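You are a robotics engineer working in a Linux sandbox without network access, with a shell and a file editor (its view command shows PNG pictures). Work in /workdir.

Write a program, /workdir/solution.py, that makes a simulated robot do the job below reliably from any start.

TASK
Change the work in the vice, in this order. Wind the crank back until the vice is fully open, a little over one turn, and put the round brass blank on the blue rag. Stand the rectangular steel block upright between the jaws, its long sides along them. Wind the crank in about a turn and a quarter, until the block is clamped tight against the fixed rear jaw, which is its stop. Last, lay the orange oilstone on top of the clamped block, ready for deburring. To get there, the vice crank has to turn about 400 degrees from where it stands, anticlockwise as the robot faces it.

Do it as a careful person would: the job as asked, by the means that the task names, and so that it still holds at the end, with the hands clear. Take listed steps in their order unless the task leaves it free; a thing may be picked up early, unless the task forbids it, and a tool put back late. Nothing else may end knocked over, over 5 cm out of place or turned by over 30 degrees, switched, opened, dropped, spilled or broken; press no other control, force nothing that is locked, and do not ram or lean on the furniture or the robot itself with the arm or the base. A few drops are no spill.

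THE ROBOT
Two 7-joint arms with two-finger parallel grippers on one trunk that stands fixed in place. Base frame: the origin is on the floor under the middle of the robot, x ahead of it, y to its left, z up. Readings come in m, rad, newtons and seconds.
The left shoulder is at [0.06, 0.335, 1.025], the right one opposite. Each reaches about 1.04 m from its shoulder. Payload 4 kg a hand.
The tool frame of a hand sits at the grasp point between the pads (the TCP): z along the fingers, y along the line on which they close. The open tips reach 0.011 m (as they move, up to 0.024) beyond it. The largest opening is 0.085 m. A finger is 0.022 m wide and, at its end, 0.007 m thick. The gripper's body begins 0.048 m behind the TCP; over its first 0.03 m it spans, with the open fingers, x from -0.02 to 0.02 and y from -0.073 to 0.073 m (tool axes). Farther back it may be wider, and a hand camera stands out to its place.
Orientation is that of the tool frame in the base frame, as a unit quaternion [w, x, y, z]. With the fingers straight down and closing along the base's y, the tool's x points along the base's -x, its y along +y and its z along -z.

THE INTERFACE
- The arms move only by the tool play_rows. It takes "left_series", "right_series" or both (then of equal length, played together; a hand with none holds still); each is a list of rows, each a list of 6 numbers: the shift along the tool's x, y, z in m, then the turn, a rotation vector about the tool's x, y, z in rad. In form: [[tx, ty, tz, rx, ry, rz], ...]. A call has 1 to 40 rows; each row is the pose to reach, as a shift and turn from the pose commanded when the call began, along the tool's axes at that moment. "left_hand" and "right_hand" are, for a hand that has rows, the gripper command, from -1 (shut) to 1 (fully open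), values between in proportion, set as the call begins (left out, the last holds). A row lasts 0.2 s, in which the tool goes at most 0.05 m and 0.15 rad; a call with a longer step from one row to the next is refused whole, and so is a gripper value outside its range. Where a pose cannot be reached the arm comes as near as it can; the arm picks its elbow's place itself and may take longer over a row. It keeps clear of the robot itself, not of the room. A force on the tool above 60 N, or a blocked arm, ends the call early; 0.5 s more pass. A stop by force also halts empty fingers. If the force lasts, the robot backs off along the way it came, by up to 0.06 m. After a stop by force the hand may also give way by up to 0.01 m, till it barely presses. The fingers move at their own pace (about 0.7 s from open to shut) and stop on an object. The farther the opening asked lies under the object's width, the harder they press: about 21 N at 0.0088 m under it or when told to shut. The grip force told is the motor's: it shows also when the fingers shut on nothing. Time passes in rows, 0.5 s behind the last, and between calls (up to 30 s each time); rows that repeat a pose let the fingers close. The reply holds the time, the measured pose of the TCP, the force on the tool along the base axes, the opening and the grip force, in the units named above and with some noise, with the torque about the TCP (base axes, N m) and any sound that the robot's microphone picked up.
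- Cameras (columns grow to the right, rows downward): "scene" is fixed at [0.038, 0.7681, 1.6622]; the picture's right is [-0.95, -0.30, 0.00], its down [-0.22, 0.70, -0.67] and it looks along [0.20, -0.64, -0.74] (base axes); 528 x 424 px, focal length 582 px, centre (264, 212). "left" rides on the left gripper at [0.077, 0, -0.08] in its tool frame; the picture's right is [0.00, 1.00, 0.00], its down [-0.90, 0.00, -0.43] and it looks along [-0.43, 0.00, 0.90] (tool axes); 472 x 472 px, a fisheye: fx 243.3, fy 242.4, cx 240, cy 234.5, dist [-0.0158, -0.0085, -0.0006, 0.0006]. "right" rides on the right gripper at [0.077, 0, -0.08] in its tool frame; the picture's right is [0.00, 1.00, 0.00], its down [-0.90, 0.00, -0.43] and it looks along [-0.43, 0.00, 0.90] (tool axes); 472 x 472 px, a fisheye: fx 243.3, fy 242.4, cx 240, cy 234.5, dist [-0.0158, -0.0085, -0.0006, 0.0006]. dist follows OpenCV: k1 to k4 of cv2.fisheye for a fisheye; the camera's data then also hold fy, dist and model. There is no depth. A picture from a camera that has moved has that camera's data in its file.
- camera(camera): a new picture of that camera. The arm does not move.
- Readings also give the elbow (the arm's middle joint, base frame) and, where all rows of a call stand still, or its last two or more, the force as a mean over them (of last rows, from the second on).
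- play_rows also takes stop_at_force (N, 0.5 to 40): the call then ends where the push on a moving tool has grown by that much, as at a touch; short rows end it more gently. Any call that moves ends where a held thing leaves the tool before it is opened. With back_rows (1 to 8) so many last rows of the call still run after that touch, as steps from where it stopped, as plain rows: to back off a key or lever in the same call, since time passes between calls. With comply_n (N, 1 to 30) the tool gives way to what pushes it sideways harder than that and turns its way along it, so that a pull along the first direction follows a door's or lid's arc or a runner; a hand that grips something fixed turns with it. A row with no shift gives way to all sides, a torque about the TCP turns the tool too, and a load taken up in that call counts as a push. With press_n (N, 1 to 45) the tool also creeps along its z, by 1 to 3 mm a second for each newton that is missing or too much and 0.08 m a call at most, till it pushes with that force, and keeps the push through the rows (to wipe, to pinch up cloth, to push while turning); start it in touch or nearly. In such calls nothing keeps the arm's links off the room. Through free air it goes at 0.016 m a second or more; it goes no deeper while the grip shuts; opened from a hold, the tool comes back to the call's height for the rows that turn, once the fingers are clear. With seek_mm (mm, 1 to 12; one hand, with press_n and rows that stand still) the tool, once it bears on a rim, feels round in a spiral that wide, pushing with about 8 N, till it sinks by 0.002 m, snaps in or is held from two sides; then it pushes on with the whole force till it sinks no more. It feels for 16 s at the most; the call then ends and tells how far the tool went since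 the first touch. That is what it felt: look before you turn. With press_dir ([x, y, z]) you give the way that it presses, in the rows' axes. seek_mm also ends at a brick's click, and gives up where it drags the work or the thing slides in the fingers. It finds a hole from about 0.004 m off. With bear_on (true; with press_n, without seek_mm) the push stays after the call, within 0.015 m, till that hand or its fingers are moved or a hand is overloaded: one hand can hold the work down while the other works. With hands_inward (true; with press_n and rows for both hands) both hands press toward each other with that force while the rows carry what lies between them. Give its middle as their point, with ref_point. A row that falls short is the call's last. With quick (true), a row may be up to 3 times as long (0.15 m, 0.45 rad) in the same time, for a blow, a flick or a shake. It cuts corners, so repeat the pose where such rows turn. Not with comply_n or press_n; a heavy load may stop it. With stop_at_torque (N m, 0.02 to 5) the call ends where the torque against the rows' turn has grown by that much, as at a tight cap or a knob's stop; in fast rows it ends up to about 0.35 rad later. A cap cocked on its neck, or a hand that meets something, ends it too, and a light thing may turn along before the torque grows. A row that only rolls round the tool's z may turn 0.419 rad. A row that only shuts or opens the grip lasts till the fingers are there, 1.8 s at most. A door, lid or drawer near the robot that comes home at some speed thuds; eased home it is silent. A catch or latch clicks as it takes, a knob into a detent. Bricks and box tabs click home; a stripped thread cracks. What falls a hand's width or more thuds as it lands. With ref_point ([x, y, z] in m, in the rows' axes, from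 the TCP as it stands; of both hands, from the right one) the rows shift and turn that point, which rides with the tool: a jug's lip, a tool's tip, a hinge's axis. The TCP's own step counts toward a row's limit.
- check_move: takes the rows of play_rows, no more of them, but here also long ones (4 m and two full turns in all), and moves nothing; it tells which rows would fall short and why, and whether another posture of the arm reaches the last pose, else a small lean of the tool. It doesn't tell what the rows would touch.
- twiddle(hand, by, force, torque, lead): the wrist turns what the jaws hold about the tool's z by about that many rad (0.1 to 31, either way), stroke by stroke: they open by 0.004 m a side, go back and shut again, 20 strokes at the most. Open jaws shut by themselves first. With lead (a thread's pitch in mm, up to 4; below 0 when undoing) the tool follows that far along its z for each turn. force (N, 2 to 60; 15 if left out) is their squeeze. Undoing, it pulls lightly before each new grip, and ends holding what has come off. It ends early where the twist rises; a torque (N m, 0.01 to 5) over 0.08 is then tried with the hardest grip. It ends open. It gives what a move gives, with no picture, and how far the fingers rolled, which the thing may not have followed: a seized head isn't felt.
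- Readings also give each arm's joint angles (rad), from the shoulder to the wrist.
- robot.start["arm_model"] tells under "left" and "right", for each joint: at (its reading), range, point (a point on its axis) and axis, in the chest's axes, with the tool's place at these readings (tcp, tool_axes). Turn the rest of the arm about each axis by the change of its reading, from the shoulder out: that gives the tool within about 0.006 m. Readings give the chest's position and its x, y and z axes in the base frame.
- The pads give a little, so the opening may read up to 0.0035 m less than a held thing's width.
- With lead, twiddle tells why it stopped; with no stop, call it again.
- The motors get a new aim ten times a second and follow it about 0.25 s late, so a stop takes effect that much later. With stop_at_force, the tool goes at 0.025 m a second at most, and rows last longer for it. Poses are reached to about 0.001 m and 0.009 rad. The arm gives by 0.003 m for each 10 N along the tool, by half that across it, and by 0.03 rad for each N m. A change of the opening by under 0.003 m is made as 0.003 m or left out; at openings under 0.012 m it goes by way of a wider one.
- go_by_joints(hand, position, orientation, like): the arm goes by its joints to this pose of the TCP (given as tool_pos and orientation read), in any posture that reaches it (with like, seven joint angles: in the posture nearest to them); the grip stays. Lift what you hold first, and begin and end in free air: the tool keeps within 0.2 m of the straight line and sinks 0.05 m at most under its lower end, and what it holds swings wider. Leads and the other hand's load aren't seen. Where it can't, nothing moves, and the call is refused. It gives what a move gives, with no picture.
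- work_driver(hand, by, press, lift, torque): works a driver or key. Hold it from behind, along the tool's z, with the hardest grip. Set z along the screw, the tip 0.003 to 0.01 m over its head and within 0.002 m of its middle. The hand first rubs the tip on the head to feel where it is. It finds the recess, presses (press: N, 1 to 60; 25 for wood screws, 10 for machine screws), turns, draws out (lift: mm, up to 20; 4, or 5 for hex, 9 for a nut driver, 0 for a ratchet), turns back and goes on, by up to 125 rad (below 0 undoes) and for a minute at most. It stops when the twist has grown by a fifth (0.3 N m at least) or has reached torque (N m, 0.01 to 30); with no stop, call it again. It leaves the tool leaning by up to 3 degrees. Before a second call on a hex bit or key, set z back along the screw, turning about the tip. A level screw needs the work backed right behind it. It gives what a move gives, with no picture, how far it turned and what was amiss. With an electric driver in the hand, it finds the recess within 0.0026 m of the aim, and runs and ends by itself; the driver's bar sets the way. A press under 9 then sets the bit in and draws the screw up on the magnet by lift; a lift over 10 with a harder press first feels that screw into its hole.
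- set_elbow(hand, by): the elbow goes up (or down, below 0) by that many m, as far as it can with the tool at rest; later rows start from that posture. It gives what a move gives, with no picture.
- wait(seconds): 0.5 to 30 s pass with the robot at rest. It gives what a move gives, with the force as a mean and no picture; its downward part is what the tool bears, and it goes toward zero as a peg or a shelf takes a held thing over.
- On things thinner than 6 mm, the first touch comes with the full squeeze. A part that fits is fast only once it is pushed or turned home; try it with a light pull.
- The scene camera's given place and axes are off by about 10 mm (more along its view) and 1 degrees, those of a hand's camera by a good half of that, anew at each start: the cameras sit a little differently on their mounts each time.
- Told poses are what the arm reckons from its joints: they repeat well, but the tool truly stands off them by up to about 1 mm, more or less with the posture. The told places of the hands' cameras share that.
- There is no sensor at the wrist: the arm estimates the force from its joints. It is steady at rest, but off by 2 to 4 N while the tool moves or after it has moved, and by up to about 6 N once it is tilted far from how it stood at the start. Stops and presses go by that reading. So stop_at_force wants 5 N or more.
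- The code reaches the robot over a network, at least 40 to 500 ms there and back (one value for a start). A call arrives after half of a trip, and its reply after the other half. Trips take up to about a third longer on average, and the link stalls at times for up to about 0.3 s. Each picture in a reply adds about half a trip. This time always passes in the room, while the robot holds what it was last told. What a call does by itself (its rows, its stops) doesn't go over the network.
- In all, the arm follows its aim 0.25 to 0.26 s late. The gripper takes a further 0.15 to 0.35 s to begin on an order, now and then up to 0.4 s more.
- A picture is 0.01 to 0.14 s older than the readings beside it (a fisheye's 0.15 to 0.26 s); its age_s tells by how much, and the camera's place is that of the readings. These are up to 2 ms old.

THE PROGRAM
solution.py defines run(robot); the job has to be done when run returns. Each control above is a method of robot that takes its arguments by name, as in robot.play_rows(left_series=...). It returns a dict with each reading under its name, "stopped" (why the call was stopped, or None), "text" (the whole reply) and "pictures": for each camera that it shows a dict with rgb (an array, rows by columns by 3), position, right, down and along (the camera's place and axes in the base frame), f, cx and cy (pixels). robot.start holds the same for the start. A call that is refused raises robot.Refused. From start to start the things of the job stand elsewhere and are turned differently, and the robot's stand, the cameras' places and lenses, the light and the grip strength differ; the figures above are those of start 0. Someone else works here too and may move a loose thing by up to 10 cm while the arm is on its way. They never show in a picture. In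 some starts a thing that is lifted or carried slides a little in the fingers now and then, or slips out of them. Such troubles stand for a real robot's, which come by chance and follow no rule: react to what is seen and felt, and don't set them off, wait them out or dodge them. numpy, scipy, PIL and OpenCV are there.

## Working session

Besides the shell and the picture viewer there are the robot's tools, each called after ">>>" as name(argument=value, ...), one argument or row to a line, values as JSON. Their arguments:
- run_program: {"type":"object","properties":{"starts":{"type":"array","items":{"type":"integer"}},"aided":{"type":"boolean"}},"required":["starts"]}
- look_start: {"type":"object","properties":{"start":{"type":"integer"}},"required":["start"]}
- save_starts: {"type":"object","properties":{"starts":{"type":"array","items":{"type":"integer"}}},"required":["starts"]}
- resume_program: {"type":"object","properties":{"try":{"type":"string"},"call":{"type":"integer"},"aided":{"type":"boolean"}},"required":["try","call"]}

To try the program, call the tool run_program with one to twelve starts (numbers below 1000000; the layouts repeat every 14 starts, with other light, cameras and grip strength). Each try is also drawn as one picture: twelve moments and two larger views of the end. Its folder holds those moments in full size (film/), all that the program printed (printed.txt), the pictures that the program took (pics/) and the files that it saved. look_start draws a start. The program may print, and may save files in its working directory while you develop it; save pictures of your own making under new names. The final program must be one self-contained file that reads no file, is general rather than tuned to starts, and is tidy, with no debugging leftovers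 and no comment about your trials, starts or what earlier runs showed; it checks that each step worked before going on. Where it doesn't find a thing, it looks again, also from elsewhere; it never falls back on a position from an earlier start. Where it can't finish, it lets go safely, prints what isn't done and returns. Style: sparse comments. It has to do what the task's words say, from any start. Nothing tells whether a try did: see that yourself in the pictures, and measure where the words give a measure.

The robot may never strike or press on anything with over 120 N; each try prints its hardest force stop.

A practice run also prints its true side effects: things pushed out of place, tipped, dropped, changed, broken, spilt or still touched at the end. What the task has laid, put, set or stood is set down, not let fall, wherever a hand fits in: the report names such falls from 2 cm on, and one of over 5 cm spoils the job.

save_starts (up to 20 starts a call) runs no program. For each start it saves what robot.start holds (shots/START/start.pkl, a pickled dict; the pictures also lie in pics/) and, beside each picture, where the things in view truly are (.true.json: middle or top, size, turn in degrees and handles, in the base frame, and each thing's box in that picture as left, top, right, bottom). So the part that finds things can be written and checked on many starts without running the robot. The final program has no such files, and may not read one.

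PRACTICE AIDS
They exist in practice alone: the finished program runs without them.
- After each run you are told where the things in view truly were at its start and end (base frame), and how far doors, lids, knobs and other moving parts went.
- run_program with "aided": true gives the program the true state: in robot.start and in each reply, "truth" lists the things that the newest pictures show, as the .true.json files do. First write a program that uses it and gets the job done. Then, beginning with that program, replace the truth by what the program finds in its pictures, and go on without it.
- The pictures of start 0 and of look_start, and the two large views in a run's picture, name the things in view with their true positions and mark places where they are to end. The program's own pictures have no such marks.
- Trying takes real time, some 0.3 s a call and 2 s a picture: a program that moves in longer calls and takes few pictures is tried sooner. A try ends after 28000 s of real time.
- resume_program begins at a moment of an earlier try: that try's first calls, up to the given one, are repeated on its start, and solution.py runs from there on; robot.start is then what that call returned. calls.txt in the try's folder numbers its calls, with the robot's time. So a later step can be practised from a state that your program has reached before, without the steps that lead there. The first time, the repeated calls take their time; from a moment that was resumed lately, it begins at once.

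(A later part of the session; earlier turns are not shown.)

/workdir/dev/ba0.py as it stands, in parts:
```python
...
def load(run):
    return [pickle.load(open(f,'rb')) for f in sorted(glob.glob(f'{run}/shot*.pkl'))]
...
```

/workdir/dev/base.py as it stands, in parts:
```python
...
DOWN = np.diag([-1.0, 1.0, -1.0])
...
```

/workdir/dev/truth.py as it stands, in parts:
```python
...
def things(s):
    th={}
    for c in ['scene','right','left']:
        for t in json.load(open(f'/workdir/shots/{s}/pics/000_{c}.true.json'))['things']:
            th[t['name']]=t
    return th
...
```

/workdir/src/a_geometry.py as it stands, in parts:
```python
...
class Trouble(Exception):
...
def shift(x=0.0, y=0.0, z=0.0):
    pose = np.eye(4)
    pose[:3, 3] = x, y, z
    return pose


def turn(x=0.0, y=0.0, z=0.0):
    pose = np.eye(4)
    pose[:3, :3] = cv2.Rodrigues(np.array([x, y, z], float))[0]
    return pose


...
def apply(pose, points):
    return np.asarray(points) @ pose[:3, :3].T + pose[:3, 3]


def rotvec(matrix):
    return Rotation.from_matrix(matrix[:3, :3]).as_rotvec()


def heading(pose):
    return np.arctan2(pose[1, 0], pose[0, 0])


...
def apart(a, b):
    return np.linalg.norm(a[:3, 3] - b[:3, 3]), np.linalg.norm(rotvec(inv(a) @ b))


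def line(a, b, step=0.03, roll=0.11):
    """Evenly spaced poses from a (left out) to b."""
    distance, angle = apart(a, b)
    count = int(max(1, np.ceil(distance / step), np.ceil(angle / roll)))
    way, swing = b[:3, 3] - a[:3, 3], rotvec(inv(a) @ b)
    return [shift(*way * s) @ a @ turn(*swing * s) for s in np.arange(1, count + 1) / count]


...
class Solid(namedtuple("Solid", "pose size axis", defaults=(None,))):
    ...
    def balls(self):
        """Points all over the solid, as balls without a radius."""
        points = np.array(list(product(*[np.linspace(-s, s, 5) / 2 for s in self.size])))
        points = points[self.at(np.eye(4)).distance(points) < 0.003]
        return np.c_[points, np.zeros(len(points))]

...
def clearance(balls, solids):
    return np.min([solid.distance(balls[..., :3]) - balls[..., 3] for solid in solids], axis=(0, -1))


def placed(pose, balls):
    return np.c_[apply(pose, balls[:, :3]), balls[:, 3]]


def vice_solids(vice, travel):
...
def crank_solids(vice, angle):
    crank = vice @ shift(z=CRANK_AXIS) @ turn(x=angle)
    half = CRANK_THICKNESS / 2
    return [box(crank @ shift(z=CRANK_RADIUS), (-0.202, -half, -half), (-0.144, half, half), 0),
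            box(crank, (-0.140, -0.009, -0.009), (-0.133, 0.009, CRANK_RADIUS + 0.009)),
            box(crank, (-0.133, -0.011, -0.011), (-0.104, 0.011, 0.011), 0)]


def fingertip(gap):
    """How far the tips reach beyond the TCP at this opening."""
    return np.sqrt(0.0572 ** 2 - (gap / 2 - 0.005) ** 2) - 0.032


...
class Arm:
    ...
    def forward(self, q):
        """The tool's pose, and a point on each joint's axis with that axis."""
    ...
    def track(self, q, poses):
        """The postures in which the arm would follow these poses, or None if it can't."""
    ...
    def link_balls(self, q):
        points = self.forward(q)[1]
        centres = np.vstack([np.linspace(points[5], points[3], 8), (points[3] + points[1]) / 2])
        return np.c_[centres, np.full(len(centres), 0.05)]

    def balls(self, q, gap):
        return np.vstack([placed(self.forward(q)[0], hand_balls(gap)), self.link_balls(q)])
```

View /workdir/dev/s.png

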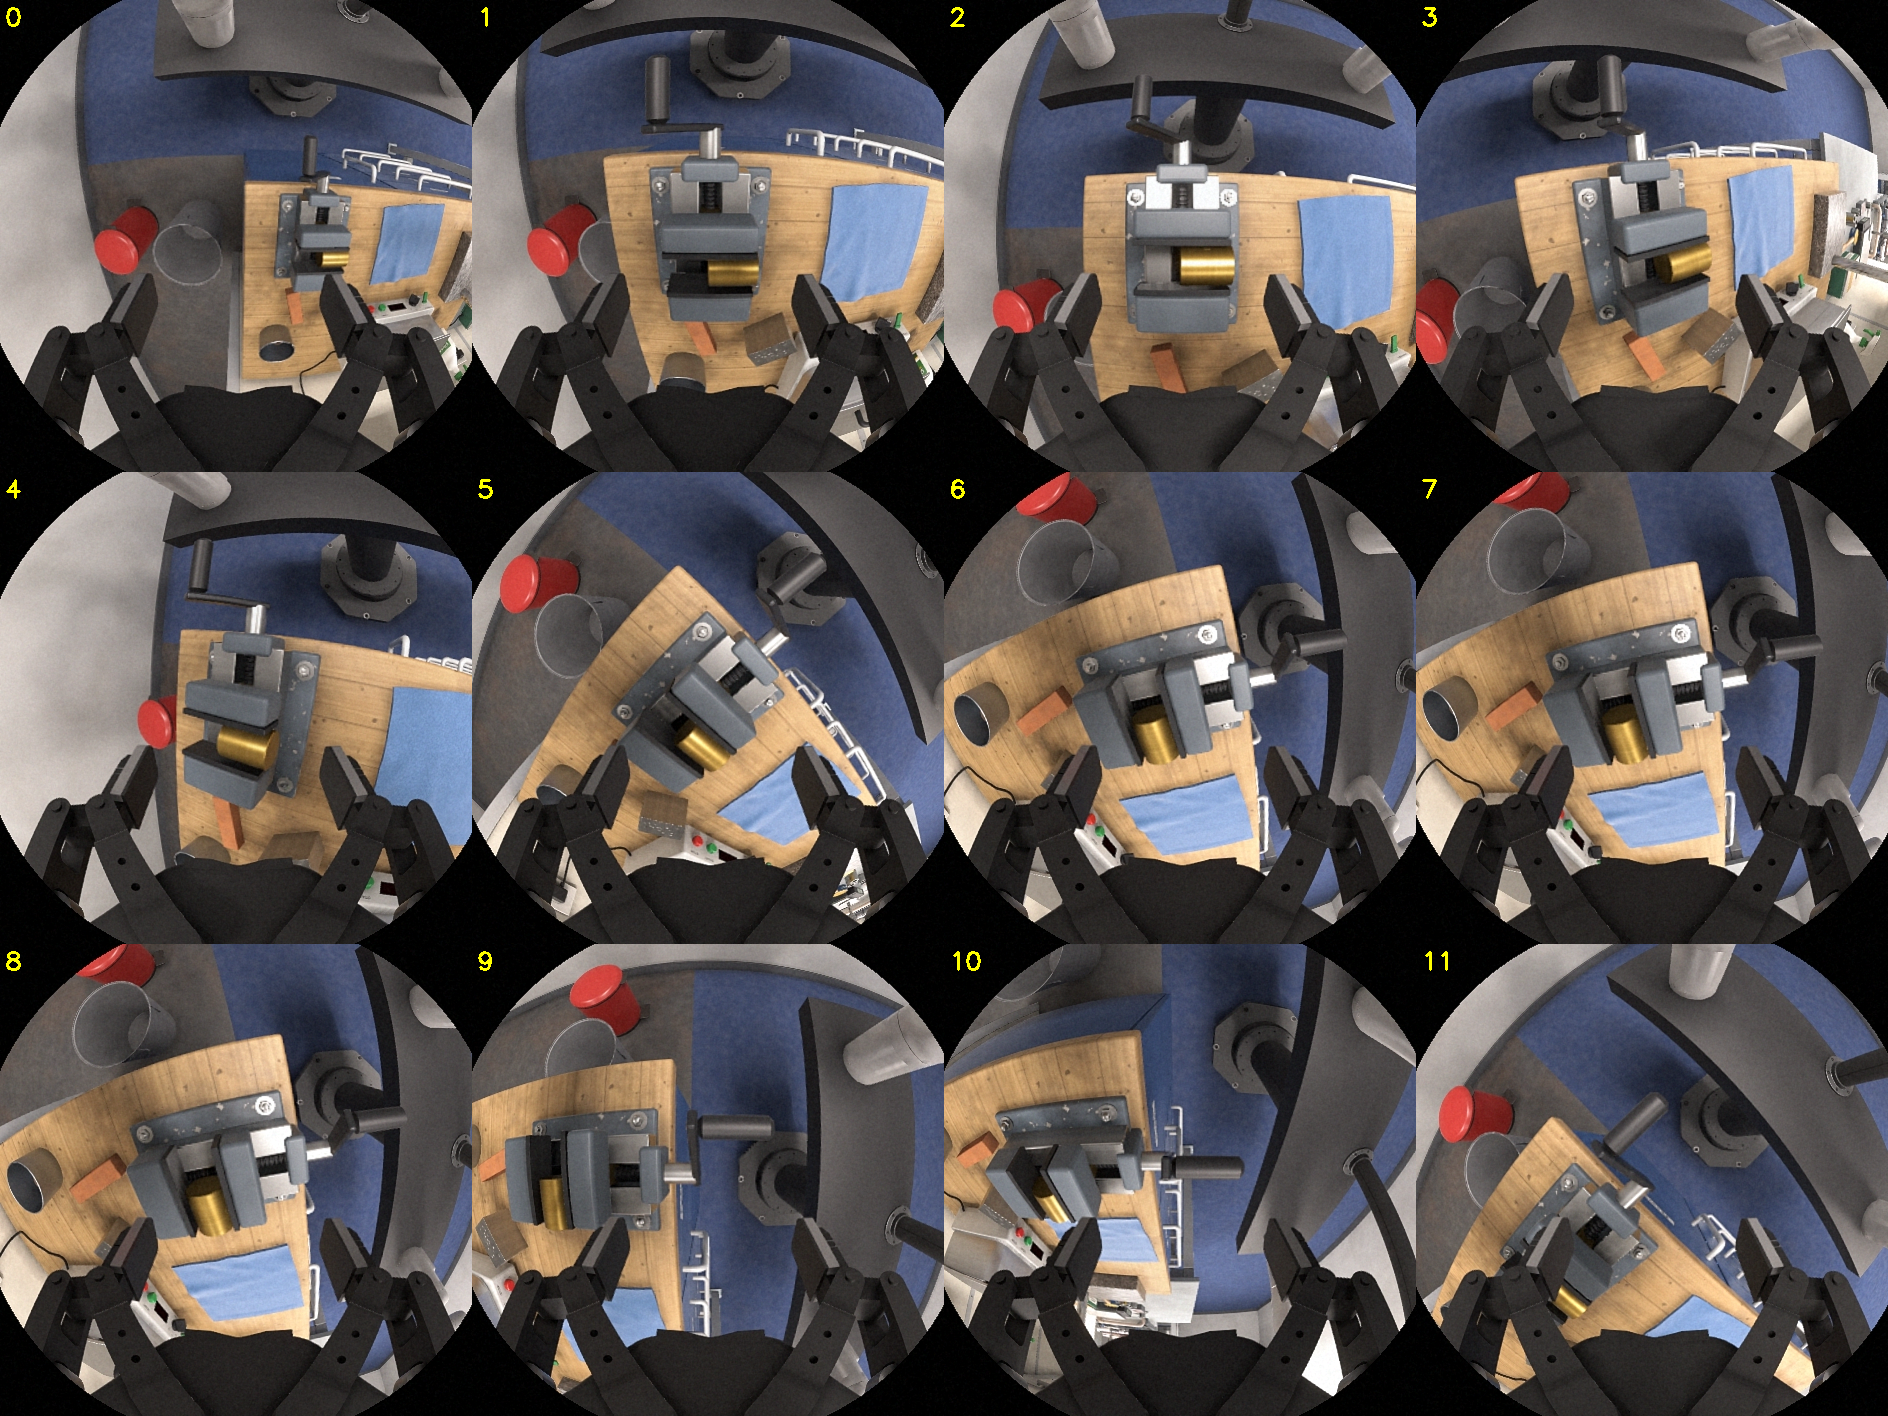

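View /workdir/dev/all_scene.png

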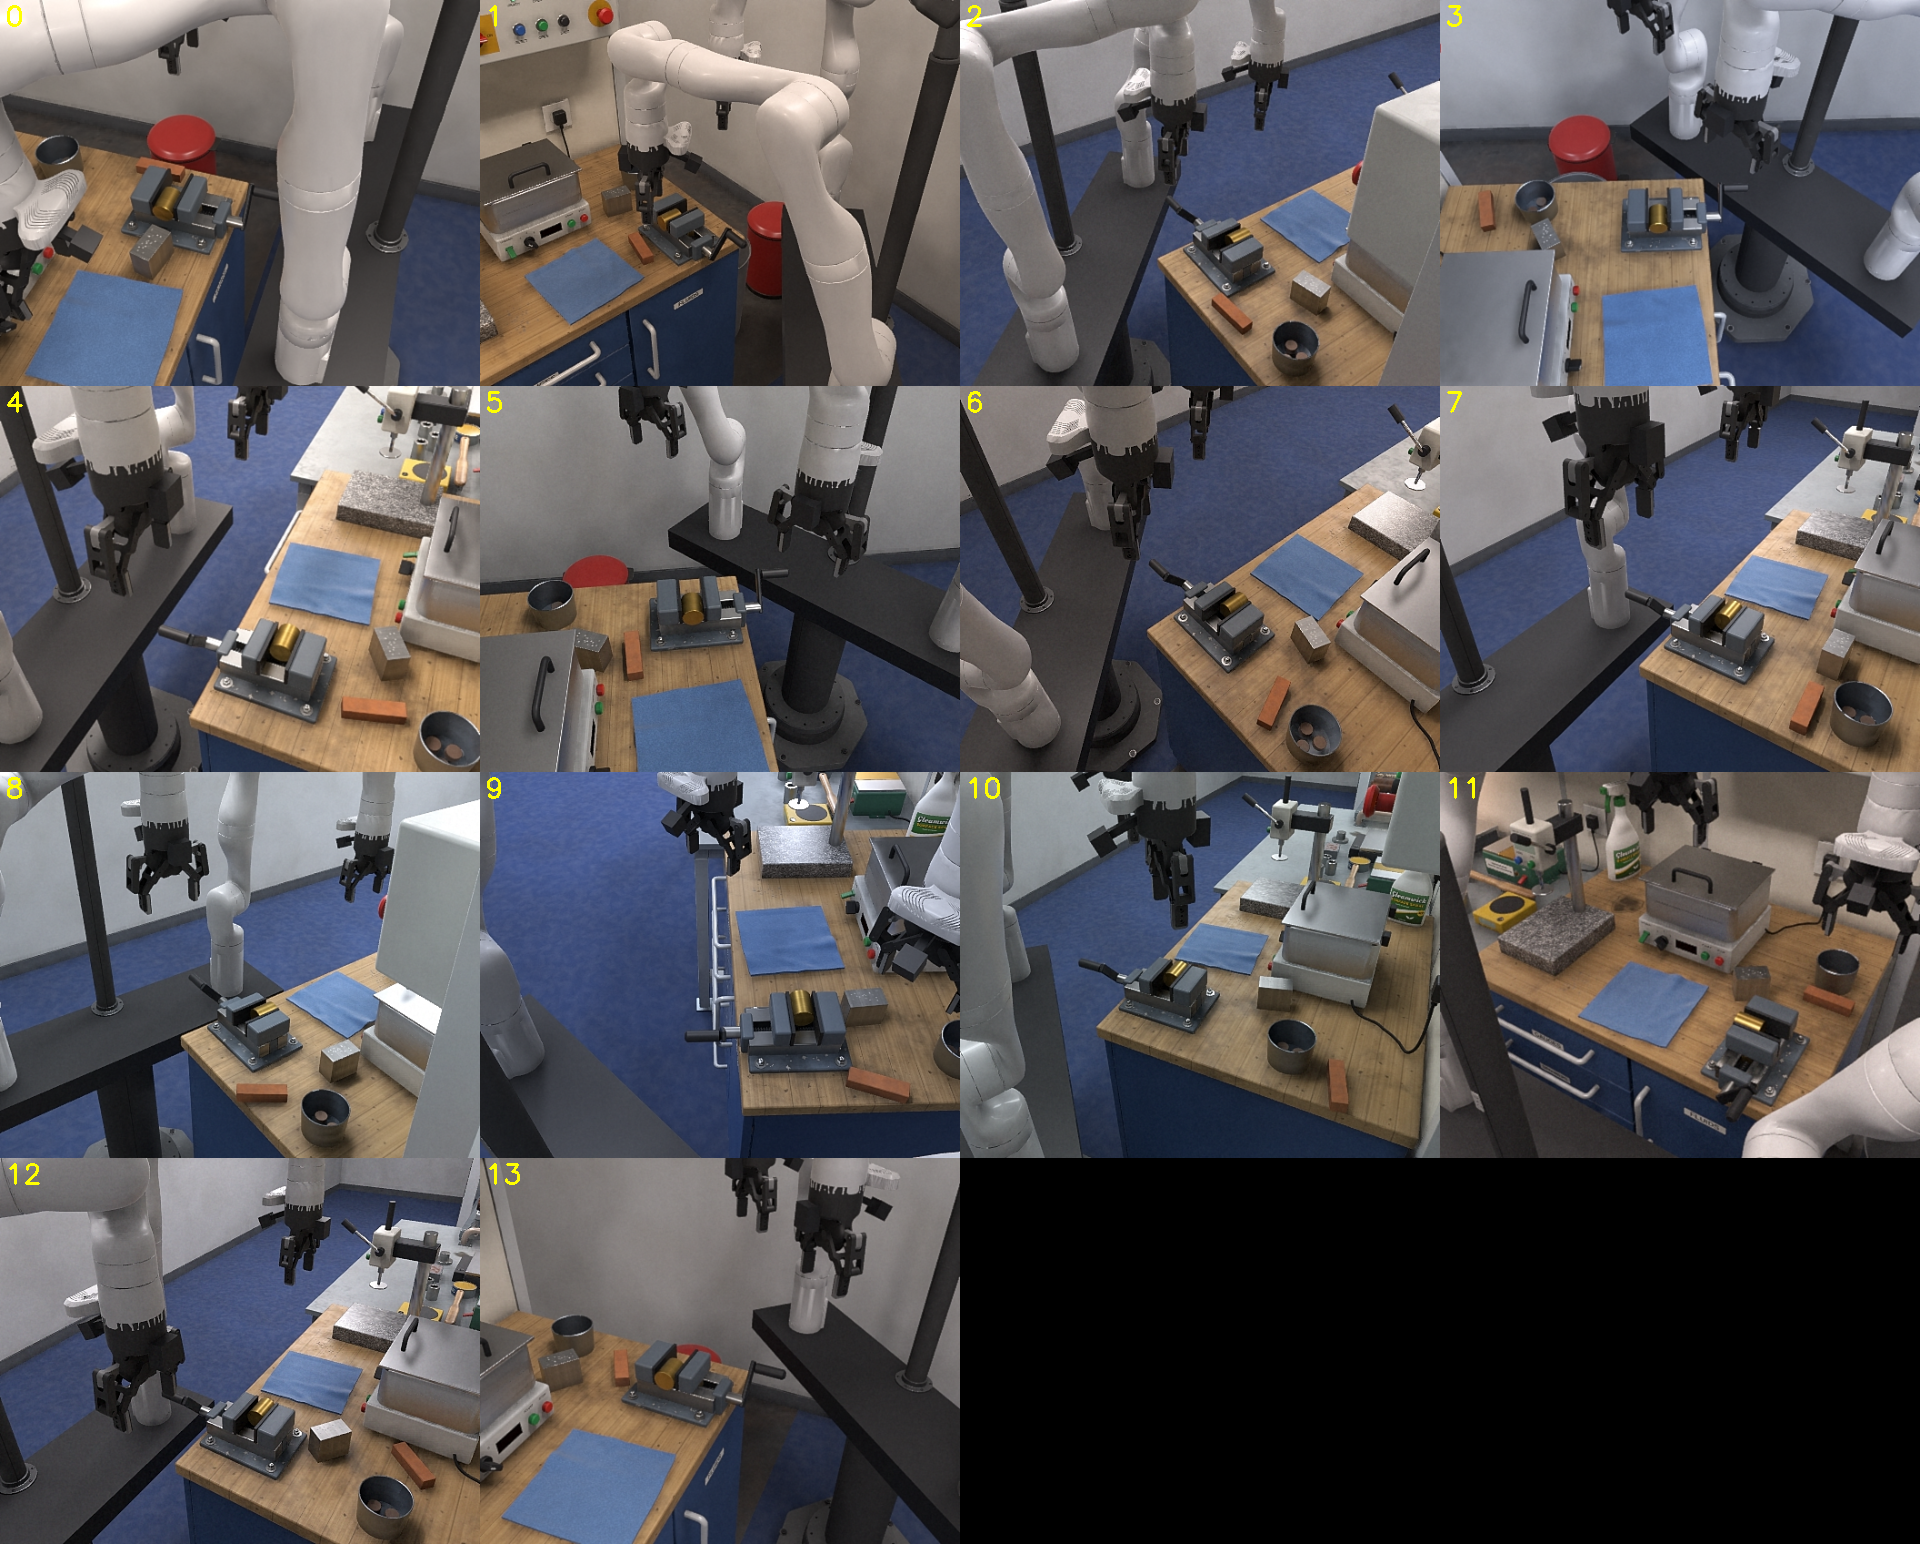

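```bash
cd /workdir && cat dev/ex3.py; tail -30 runs/005_start4/printed.txt; head -20 runs/005_start4/calls.txt | cut -c1-300; python3 - <<'E'
import pickle
s=pickle.load(open('shots/0/start.pkl','rb'))
print({k:(v if k not in('pictures','text','arm_model') else '...') for k,v in s.items()})
print({k:(v if k!='rgb' else v.shape) for k,v in s['pictures']['left'].items()})
print({k:(v if k!='rgb' else v.shape) for k,v in s['pictures']['scene'].items()})
E
```

```text
def run(robot):
    b = Bot(robot)
    th = truth(robot.start)
    j = th['vice jaws']
    Rv = rotz(np.radians(j['yaw'] + 90)); o = np.array([*j['top'][:2], 0.86])
    b.move('left', [0.35, 0.25, 1.2])
    h = 'right'
    LOG = []
    play = b.play
    def lp(h, poses, **kw):
        q0 = b.last[h + '_joint angles']; c0 = b.cmd[h]; t0 = b.last['clock']
        rep = play(h, poses, **kw)
        LOG.append((q0, c0, poses, b.last[h + '_joint angles'], b.last['clock'] - t0))
        print(len(poses), round(b.last['clock'] - t0, 1), b.last[h + '_joint angles'], b.last[h + '_elbow'])
        return rep
    b.play = lp
    def at(deg, tilt, back=0.007):
        a = np.radians(deg)
        R = Rv @ rv([np.radians(tilt), 0, 0]) @ DOWN
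        return o + Rv @ np.array([-0.178, -0.066 * np.sin(a), 0.028 + 0.066 * np.cos(a)]) - back * R[:, 2], R
    a = 39.6
    T = 20
    b.move(h, *at(a, T, 0.08), grip=1)
    for k in range(3):
        b.move(h, *at(a, T, 0.06))
        b.move(h, *at(a - 20, 0, 0.06))
        b.move(h, *at(a - 40, -T, 0.06))
        a -= 10
    for p in ([0.5, -0.2, 1.1], [0.3, -0.3, 1.1], [0.3, -0.15, 1.1], [0.45, 0.0, 1.1], [0.6, -0.2, 1.05], [0.55, 0.1, 1.1], [0.35, 0.0, 1.1]):
        b.move(h, p, down(-0.6))
    for y in (-1.5, -2.5, -3.5, -4.5, -3, -1.5, -0.6):
        b.move(h, [0.45, -0.15, 1.1], down(y))
    b.move(h, [0.45, -0.15, 1.1], hold=20)
    rep = b.upd(robot.go_by_joints(hand=h, position=[0.45, -0.1, 1.1], orientation=[0, 0, 1, 0], like=[0.54, 0.3, 0, 1.3, 0, 1.5, 2.6]))
    print(rep['text'])
    pickle.dump(LOG, open('log.pkl', 'wb'))
STOP None ['right hand out of reach, approached as far as the arm can: row 8 (row 8: joint 6 at its end (1 is at the shoulder); short by 0.009 m and 0.0 rad)']
10 2.5 [0.695, 0.986, 0.59, 0.101, -0.555, 2.07, 1.916] [0.335, -0.1089, 1.254]
8 2.6 [1.299, 0.328, 0.665, 1.346, -0.202, 1.532, 1.885] [0.104, -0.1979, 1.4219]
8 2.3 [1.065, 0.351, 0.939, 1.382, -0.281, 1.548, 1.489] [0.139, -0.203, 1.418]
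9 2.5 [1.19, 0.426, 1.196, 1.388, -0.394, 1.587, 0.602] [0.1351, -0.1669, 1.4058]
9 2.5 [1.278, 0.546, 1.475, 1.396, -0.55, 1.665, -0.237] [0.1351, -0.1191, 1.3808]
9 2.5 [1.271, 0.714, 1.728, 1.391, -0.733, 1.812, -1.065] [0.1549, -0.0659, 1.3388]
13 3.2 [1.232, 0.478, 1.321, 1.386, -0.466, 1.625, 0.171] [0.136, -0.145, 1.395]
13 3.3 [1.063, 0.349, 0.937, 1.382, -0.283, 1.546, 1.491] [0.1391, -0.2039, 1.418]
8 2.3 [0.937, 0.309, 0.726, 1.381, -0.208, 1.524, 2.313] [0.144, -0.228, 1.424]
21 4.9 [0.937, 0.311, 0.726, 1.381, -0.208, 1.525, 2.311] [0.1441, -0.227, 1.4238]
clock: 61.3
left_tool_pos: [0.3495, 0.2496, 1.2002]
left_orientation: [0.0, 0.0, 1.0, 0.0]
left_wrist_force: [0.7, 0.6, 0.8]
left_wrist_torque: [-0.07, -0.08, 0.01]
left_finger_gap: 0.0851
left_grip_force: 0.0
left_joint angles: [0.429, -0.021, 0.157, 1.386, 0.003, 1.777, 2.871]
left_elbow: [0.055, 0.338, 1.445]
right_tool_pos: [0.4497, -0.0998, 1.1]
right_orientation: [0.002, 0.003, 1.0, 0.0]
right_wrist_force: [-1.2, -0.1, -2.0]
right_wrist_torque: [-0.08, -0.37, 0.02]
right_finger_gap: 0.0851
right_grip_force: 0.1
right_joint angles: [0.513, 0.333, -0.028, 1.278, 0.01, 1.525, 2.597]
right_elbow: [0.1829, -0.2669, 1.4221]
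chest position: [0.0002, -0.0001, 1.0248]
chest axes: [[1.0, 0.0, 0.0], [0.0, 1.0, 0.0], [0.0, 0.0, 1.0]]
1 1.8 s play_rows
2 4.6 s play_rows
3 5.7 s play_rows
4 7.2 s play_rows
5 8.7 s play_rows
6 10.8 s play_rows
7 12.2 s play_rows
8 13.7 s play_rows
9 15.8 s play_rows
10 17.3 s play_rows
11 18.8 s play_rows
12 21.0 s play_rows
13 23.3 s play_rows
14 25.2 s play_rows
15 27.5 s play_rows
16 29.9 s play_rows
17 32.4 s play_rows
18 35.0 s play_rows
19 37.3 s play_rows
20 39.8 s play_rows
{'stopped': None, 'text': '...', 'clock': 0.0, 'left_tool_pos': [0.3636, 0.5028, 1.125], 'left_orientation': [0.0, 0.002, 1.0, 0.0], 'left_wrist_force': [0.0, 0.0, 0.0], 'left_wrist_torque': [0.0, 0.0, 0.0], 'left_finger_gap': 0.0852, 'left_grip_force': 0.1, 'left_joint angles': [-0.068, 0.079, 0.503, 1.531, -0.037, 1.541, -2.567], 'left_elbow': [0.0961, 0.3389, 1.444], 'right_tool_pos': [0.376, 0.0146, 1.1257], 'right_orientation': [0.0, 0.001, 1.0, 0.002], 'right_wrist_force': [0.0, 0.0, 0.0], 'right_wrist_torque': [0.0, 0.0, 0.0], 'right_finger_gap': 0.0852, 'right_grip_force': 0.1, 'right_joint angles': [0.813, 0.374, -0.019, 1.14, 0.005, 1.627, 2.309], 'right_elbow': [0.1691, -0.2232, 1.417], 'chest position': [-0.0, -0.0, 1.0247], 'chest axes': [[1.0, 0.0, 0.0], [0.0, 1.0, 0.0], [0.0, 0.0, 1.0]], 'pictures': '...', 'arm_model': '...'}
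{'position': array([0.2874, 0.5025, 1.2053]), 'right': array([4.7e-03, 1.0e+00, 5.0e-04]), 'down': array([ 0.9031, -0.0045,  0.4294]), 'along': array([ 0.4294, -0.0015, -0.9031]), 'f': 243.3, 'cx': 240.0, 'cy': 234.5, 'fy': 242.4, 'dist': array([-0.0158, -0.0085, -0.0006,  0.0006]), 'model': 'fisheye', 'age_s': 0.186, 'rgb': (472, 472, 3)}
{'position': array([0.038 , 0.7681, 1.6622]), 'right': array([-0.9528, -0.3035,  0.    ]), 'down': array([-0.2243,  0.7041, -0.6738]), 'along': array([ 0.2045, -0.642 , -0.7389]), 'f': 582.5, 'cx': 264.0, 'cy': 212.0, 'age_s': 0.026, 'rgb': (424, 528, 3)}
```

```bash
cd /workdir && cat > src/b_body.py <<'E'


class Body:
    """The robot's controls, with what it last read."""

    def __init__(self, robot):
        self.robot, self.state = robot, dict(robot.start)
        chest = shift(*self.state["chest position"])
        chest[:3, :3] = np.array(self.state["chest axes"]).T
        self.arms = {hand: Arm(self.state["arm_model"][hand], chest) for hand in HANDS}

    def call(self, control, **arguments):
        try:
            reply = getattr(self.robot, control)(**arguments)
        except self.robot.Refused as refusal:
            raise Trouble(f"{control} was refused: {refusal}") from None
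        self.state.update(reply)
        return reply

    def pose(self, hand):
        w, x, y, z = self.state[hand + "_orientation"]
        pose = shift(*self.state[hand + "_tool_pos"])
        pose[:3, :3] = Rotation.from_quat([x, y, z, w]).as_matrix()
        return pose

    def joints(self, hand):
        return np.array(self.state[hand + "_joint angles"])

    def gap(self, hand):
        return self.state[hand + "_finger_gap"]

    def force(self, hand):
        return np.array(self.state[hand + "_wrist_force"])

    def follow(self, hand, poses, **options):
        """Takes the tool through the poses; false if something stopped it."""
        for first in range(0, len(poses), 40):
            back = inv(self.pose(hand))
            steps = [back @ pose for pose in poses[first:first + 40]]
            rows = [np.r_[step[:3, 3], rotvec(step)].tolist() for step in steps]
            if self.call("play_rows", **{hand + "_series": rows}, **options)["stopped"]:
                return False
        return True

    def move(self, hand, goal, step=0.03, **options):
        return self.follow(hand, line(self.pose(hand), goal, step), **options)

    def set_gap(self, hand, gap):
        command = float(np.clip(2 * gap / WIDEST - 1, -1, 1))
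        self.call("play_rows", **{hand + "_series": [[0.0] * 6], hand + "_hand": command})
        return self.gap(hand)

    def swing(self, hand, goal, posture):
        x, y, z, w = Rotation.from_matrix(goal[:3, :3]).as_quat().tolist()
        reply = self.call("go_by_joints", hand=hand, position=goal[:3, 3].tolist(),
                          orientation=[w, x, y, z], like=posture.tolist())
        if reply["stopped"]:
            raise Trouble(f"the {hand} arm was stopped on its way")

    def picture(self, camera):
        return View(self.call("camera", camera=camera)["pictures"][camera], camera, self)

    def solids(self, hand):
        """The parts of the robot that this hand has to keep clear of."""
        arm = self.arms[other(hand)]
        tool, points, _ = arm.forward(self.joints(other(hand)))
        columns = [rod(arm.shoulder - (0, 0, 0.3), arm.shoulder, 0.048) for arm in self.arms.values()]
        return columns + [box(np.eye(4), *corners) for corners in TRUNK] + [
            rod(points[1], points[3], 0.06), rod(points[3], points[5], 0.06), rod(points[5], tool[:3, 3], 0.11)]
E
cat > src/d_planning.py <<'E'


class Scene:
    """What is known of the bench."""

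    def __init__(self):
        self.vice = None
        self.crank = TURN_TO_OPEN
        self.things = {}
        self.rag = None

    def furniture(self):
        return [box(self.vice, *corners) for corners in (BENCH,) + FIXTURES] + vice_solids(self.vice, self.crank)

    def solids(self, without=()):
        loose = [thing for name, thing in self.things.items() if name not in without]
        return self.furniture() + loose + ([] if "crank" in without else crank_solids(self.vice, self.crank))

    def crank_grip(self, angle, roll):
        """The tool holding the crank's handle from above, rolled about it."""
        handle = self.vice @ shift(CRANK_GRIP, 0, CRANK_AXIS) @ turn(x=angle) @ shift(z=CRANK_RADIUS)
        return handle @ turn(x=roll - angle) @ turn(y=-0.08) @ DOWN @ shift(z=-0.007)


Transfer = namedtuple("Transfer", "hand width opening hover grip way place")


def grips(thing):
    """Ways to hold the thing, as (cost, width, opening, tool pose)."""
    top = shift(*thing.pose[:3, 3]) @ shift(z=thing.height() / 2)
    level = [k for k in range(3) if abs(thing.pose[2, k]) < 0.5]
    for k in level:
        width, length = thing.size[k], thing.size[level].sum() - thing.size[k]
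        if width > WIDEST - 0.012:
            continue
        across = np.arctan2(thing.pose[1, k], thing.pose[0, k]) - np.pi / 2
        awkward = 0.5 * (width > 0.06) + 1.0 * (thing.axis not in (None, k))
        depths = [depth for depth in (0.032, 0.026, 0.021, 0.017, 0.013) if depth < thing.height()]
        sideways = (0, -0.12, 0.12, -0.24, 0.24)
        for flip, pitch, roll, depth, aside, play in product(
                (0, np.pi), np.radians(np.arange(-60, 61, 10)), (0, -0.15, 0.15), depths, sideways, (0.024, 0.012)):
            pads = top @ turn(z=across + flip) @ shift(aside * length, 0, 0.011 - depth) @ turn(y=pitch) @ turn(x=roll)
            cost = (awkward + 1.2 * abs(pitch) + 8 * abs(roll) + 40 * max(0, 0.024 - depth) + 4 * (0.032 - depth)
                    + 3 * abs(aside) + 30 * (0.024 - play))
            yield cost, width, min(width + play, WIDEST), pads @ DOWN @ shift(z=0.011 - fingertip(width))


def cramp(room, wanted=0.008):
    return np.inf if room < 0.0005 else max(0, 1 - room / wanted) ** 2 * 2


def strain(arm, postures):
    """A cost for postures near a joint's end or with the upper arm upright."""
    postures = np.array(postures)
    margin = np.minimum(postures - arm.low, arm.high - postures).min()
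    return 2 * max(0, 0.15 - margin) + 3 * max(0, 0.15 - postures[:, 1].min())


class Planner:
    def __init__(self, body, scene):
        self.body, self.scene = body, scene

    def solids(self, hand, without=()):
        return self.scene.solids(without) + self.body.solids(hand)

    def route(self, hand, goal):
        """Postures through which the arm gets to the goal by its joints with room all round."""
        arm, here, gap = self.body.arms[hand], self.body.pose(hand), self.body.gap(hand)
        solids = self.solids(hand)
        start, end = self.body.joints(hand), arm.posture(goal)
        middle = line(here, goal, 9, 9)[0]
        hubs = [[]] + [[shift(*apply(self.scene.vice, (x, 0, 0.25))) @ turn(z=yaw) @ DOWN]
                       for x in (0, -0.12) for yaw in (heading(middle) + np.pi, 0)]
        lifts = sorted(product((0, 0.05, 0.1), repeat=2), key=sum)
        best = -np.inf, None
        for hub, (rise, fall) in product(hubs, lifts):
            vias = [shift(z=rise) @ here] * (rise > 0) + hub + [shift(z=fall) @ goal] * (fall > 0)
            stops = [start] + [arm.posture(via) for via in vias] + [end]
            if any(stop is None for stop in stops):
                continue
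            path = np.vstack([np.linspace(a, b, 2 + int(np.abs(b - a)[:6].max() / 0.05 + abs(b - a)[6] / 0.2))
                              for a, b in zip(stops, stops[1:])])
            room = clearance(np.array([arm.balls(q, gap) for q in path]), solids)
            ends = np.minimum(np.arange(len(path)) * 0.008 + room[0], np.arange(len(path))[::-1] * 0.008 + room[-1])
            spare = np.min(room - np.minimum(ends - 0.004, 0.03))
            best = max(best, (spare, stops), key=lambda pair: pair[0])
            if spare >= 0:
                break
        if best[0] < -0.018:
            raise Trouble(f"the {hand} arm has no free way")
        return best[1]

    def parking(self, hand):
        arm = self.body.arms[hand]
        outward = np.sign(arm.shoulder[1])
        solids = [solid for solid in self.scene.solids() if solid.pose[2, 3] > self.scene.vice[2, 3]]
        choices = []
        for bearing in outward * np.radians([-10, 10, 30, 50]):
            pose = shift(*arm.shoulder) @ turn(z=bearing) @ shift(0.27, 0, 0.2) @ turn(z=np.pi / 2) @ DOWN
            posture = arm.posture(pose)
            if posture is not None:
                room = clearance(arm.balls(posture, WIDEST), solids)
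                choices.append((min(room, 0.08) + 0.01 * outward * bearing, pose))
        return max(choices, key=lambda pair: pair[0])[1]

    def viewpoint(self, hand, target, distance, unlike=(), variety=1.0):
        """A pose from which the hand's camera sees the target well, unlike the given poses."""
        arm, solids, now = self.body.arms[hand], self.solids(hand), self.body.joints(hand)
        sights = [(0, 0)] + list(product((0.3, 0.55), np.radians(np.arange(0, 360, 45))))
        choices = []
        for (lean, side), yaw in product(sights, np.radians(np.arange(0, 360, 30))):
            sight = shift(*target) @ turn(z=side) @ turn(y=lean) @ turn(z=yaw - side) @ DOWN @ shift(z=-distance)
            pose = sight @ turn(y=0.15) @ shift(*-CAMERA_PLACE)
            posture = arm.posture(pose)
            if posture is not None:
                novelty = min([np.linalg.norm(sight[:3, 3] - apply(seen, CAMERA_PLACE)) / distance
                               + 0.3 * min(apart(pose, seen)[1], 1.6) for seen in unlike], default=0)
                cost = lean + 0.08 * np.abs(posture - now).sum() + strain(arm, [posture]) - 2 * variety * novelty
                choices.append((cost, pose, posture))
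        for _, pose, posture in sorted(choices, key=lambda choice: choice[0]):
            ray = np.linspace(apply(pose, CAMERA_PLACE), target, 12)[:-3]
            if (clearance(arm.balls(posture, WIDEST), solids) > 0.04
                    and clearance(np.c_[ray, np.zeros(len(ray))], solids) > 0.01):
                return pose
        return None

    def crank_stroke(self, hands):
        """The hand, and the least and greatest roll at which it can hold the handle all the way round."""
        rolls = np.radians(np.arange(-35, 36, 5))
        best = np.inf, None
        for hand in hands:
            arm, solids = self.body.arms[hand], self.solids(hand, ["crank"])
            costs = np.zeros(len(rolls))
            for (k, roll), angle in product(enumerate(rolls), np.radians(np.arange(0, 360, 30))):
                posture = arm.posture(self.scene.crank_grip(angle, roll))
                costs[k] = max(costs[k], np.inf if posture is None else strain(arm, [posture]) + cramp(
                    clearance(arm.balls(posture, CRANK_OPENING), solids), 0.02))
            for first, span in product(range(len(rolls)), range(4, 10)):
                if first + span < len(rolls):
                    low, high = rolls[first], rolls[first + span]
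                    cost = costs[first:first + span + 1].max() - (high - low) + 0.2 * abs(low + high)
                    best = min(best, (cost, (hand, low, high)), key=lambda pair: pair[0])
        if best[1] is None:
            raise Trouble("neither hand can turn the crank")
        return best[1]

    def carry(self, hand, posture, load, grip, place, solids):
        """The lowest free way from the grip to just over the place, with its postures."""
        arm = self.body.arms[hand]
        end = shift(z=0.03) @ place
        for over in np.arange(0.03, 0.16, 0.015):
            height = max(grip[2, 3], place[2, 3]) + over
            up, down = (shift(z=height - pose[2, 3]) @ pose for pose in (grip, place))
            for across in sweeps(up, down):
                if clearance(np.array([placed(pose, load) for pose in across]), solids).min() < 0.014:
                    continue
                way = line(grip, up, 0.02) + across + (line(down, end, 0.02) if down[2, 3] > end[2, 3] + 0.002 else [])
                postures = arm.track(posture, way + [place, place @ shift(z=-0.04), place @ shift(z=-0.07)])
                if postures and clearance(np.array([arm.link_balls(q) for q in postures]), solids).min() > 0.015:
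                    return way, postures
        return None
E
```

```text
(no output)
```

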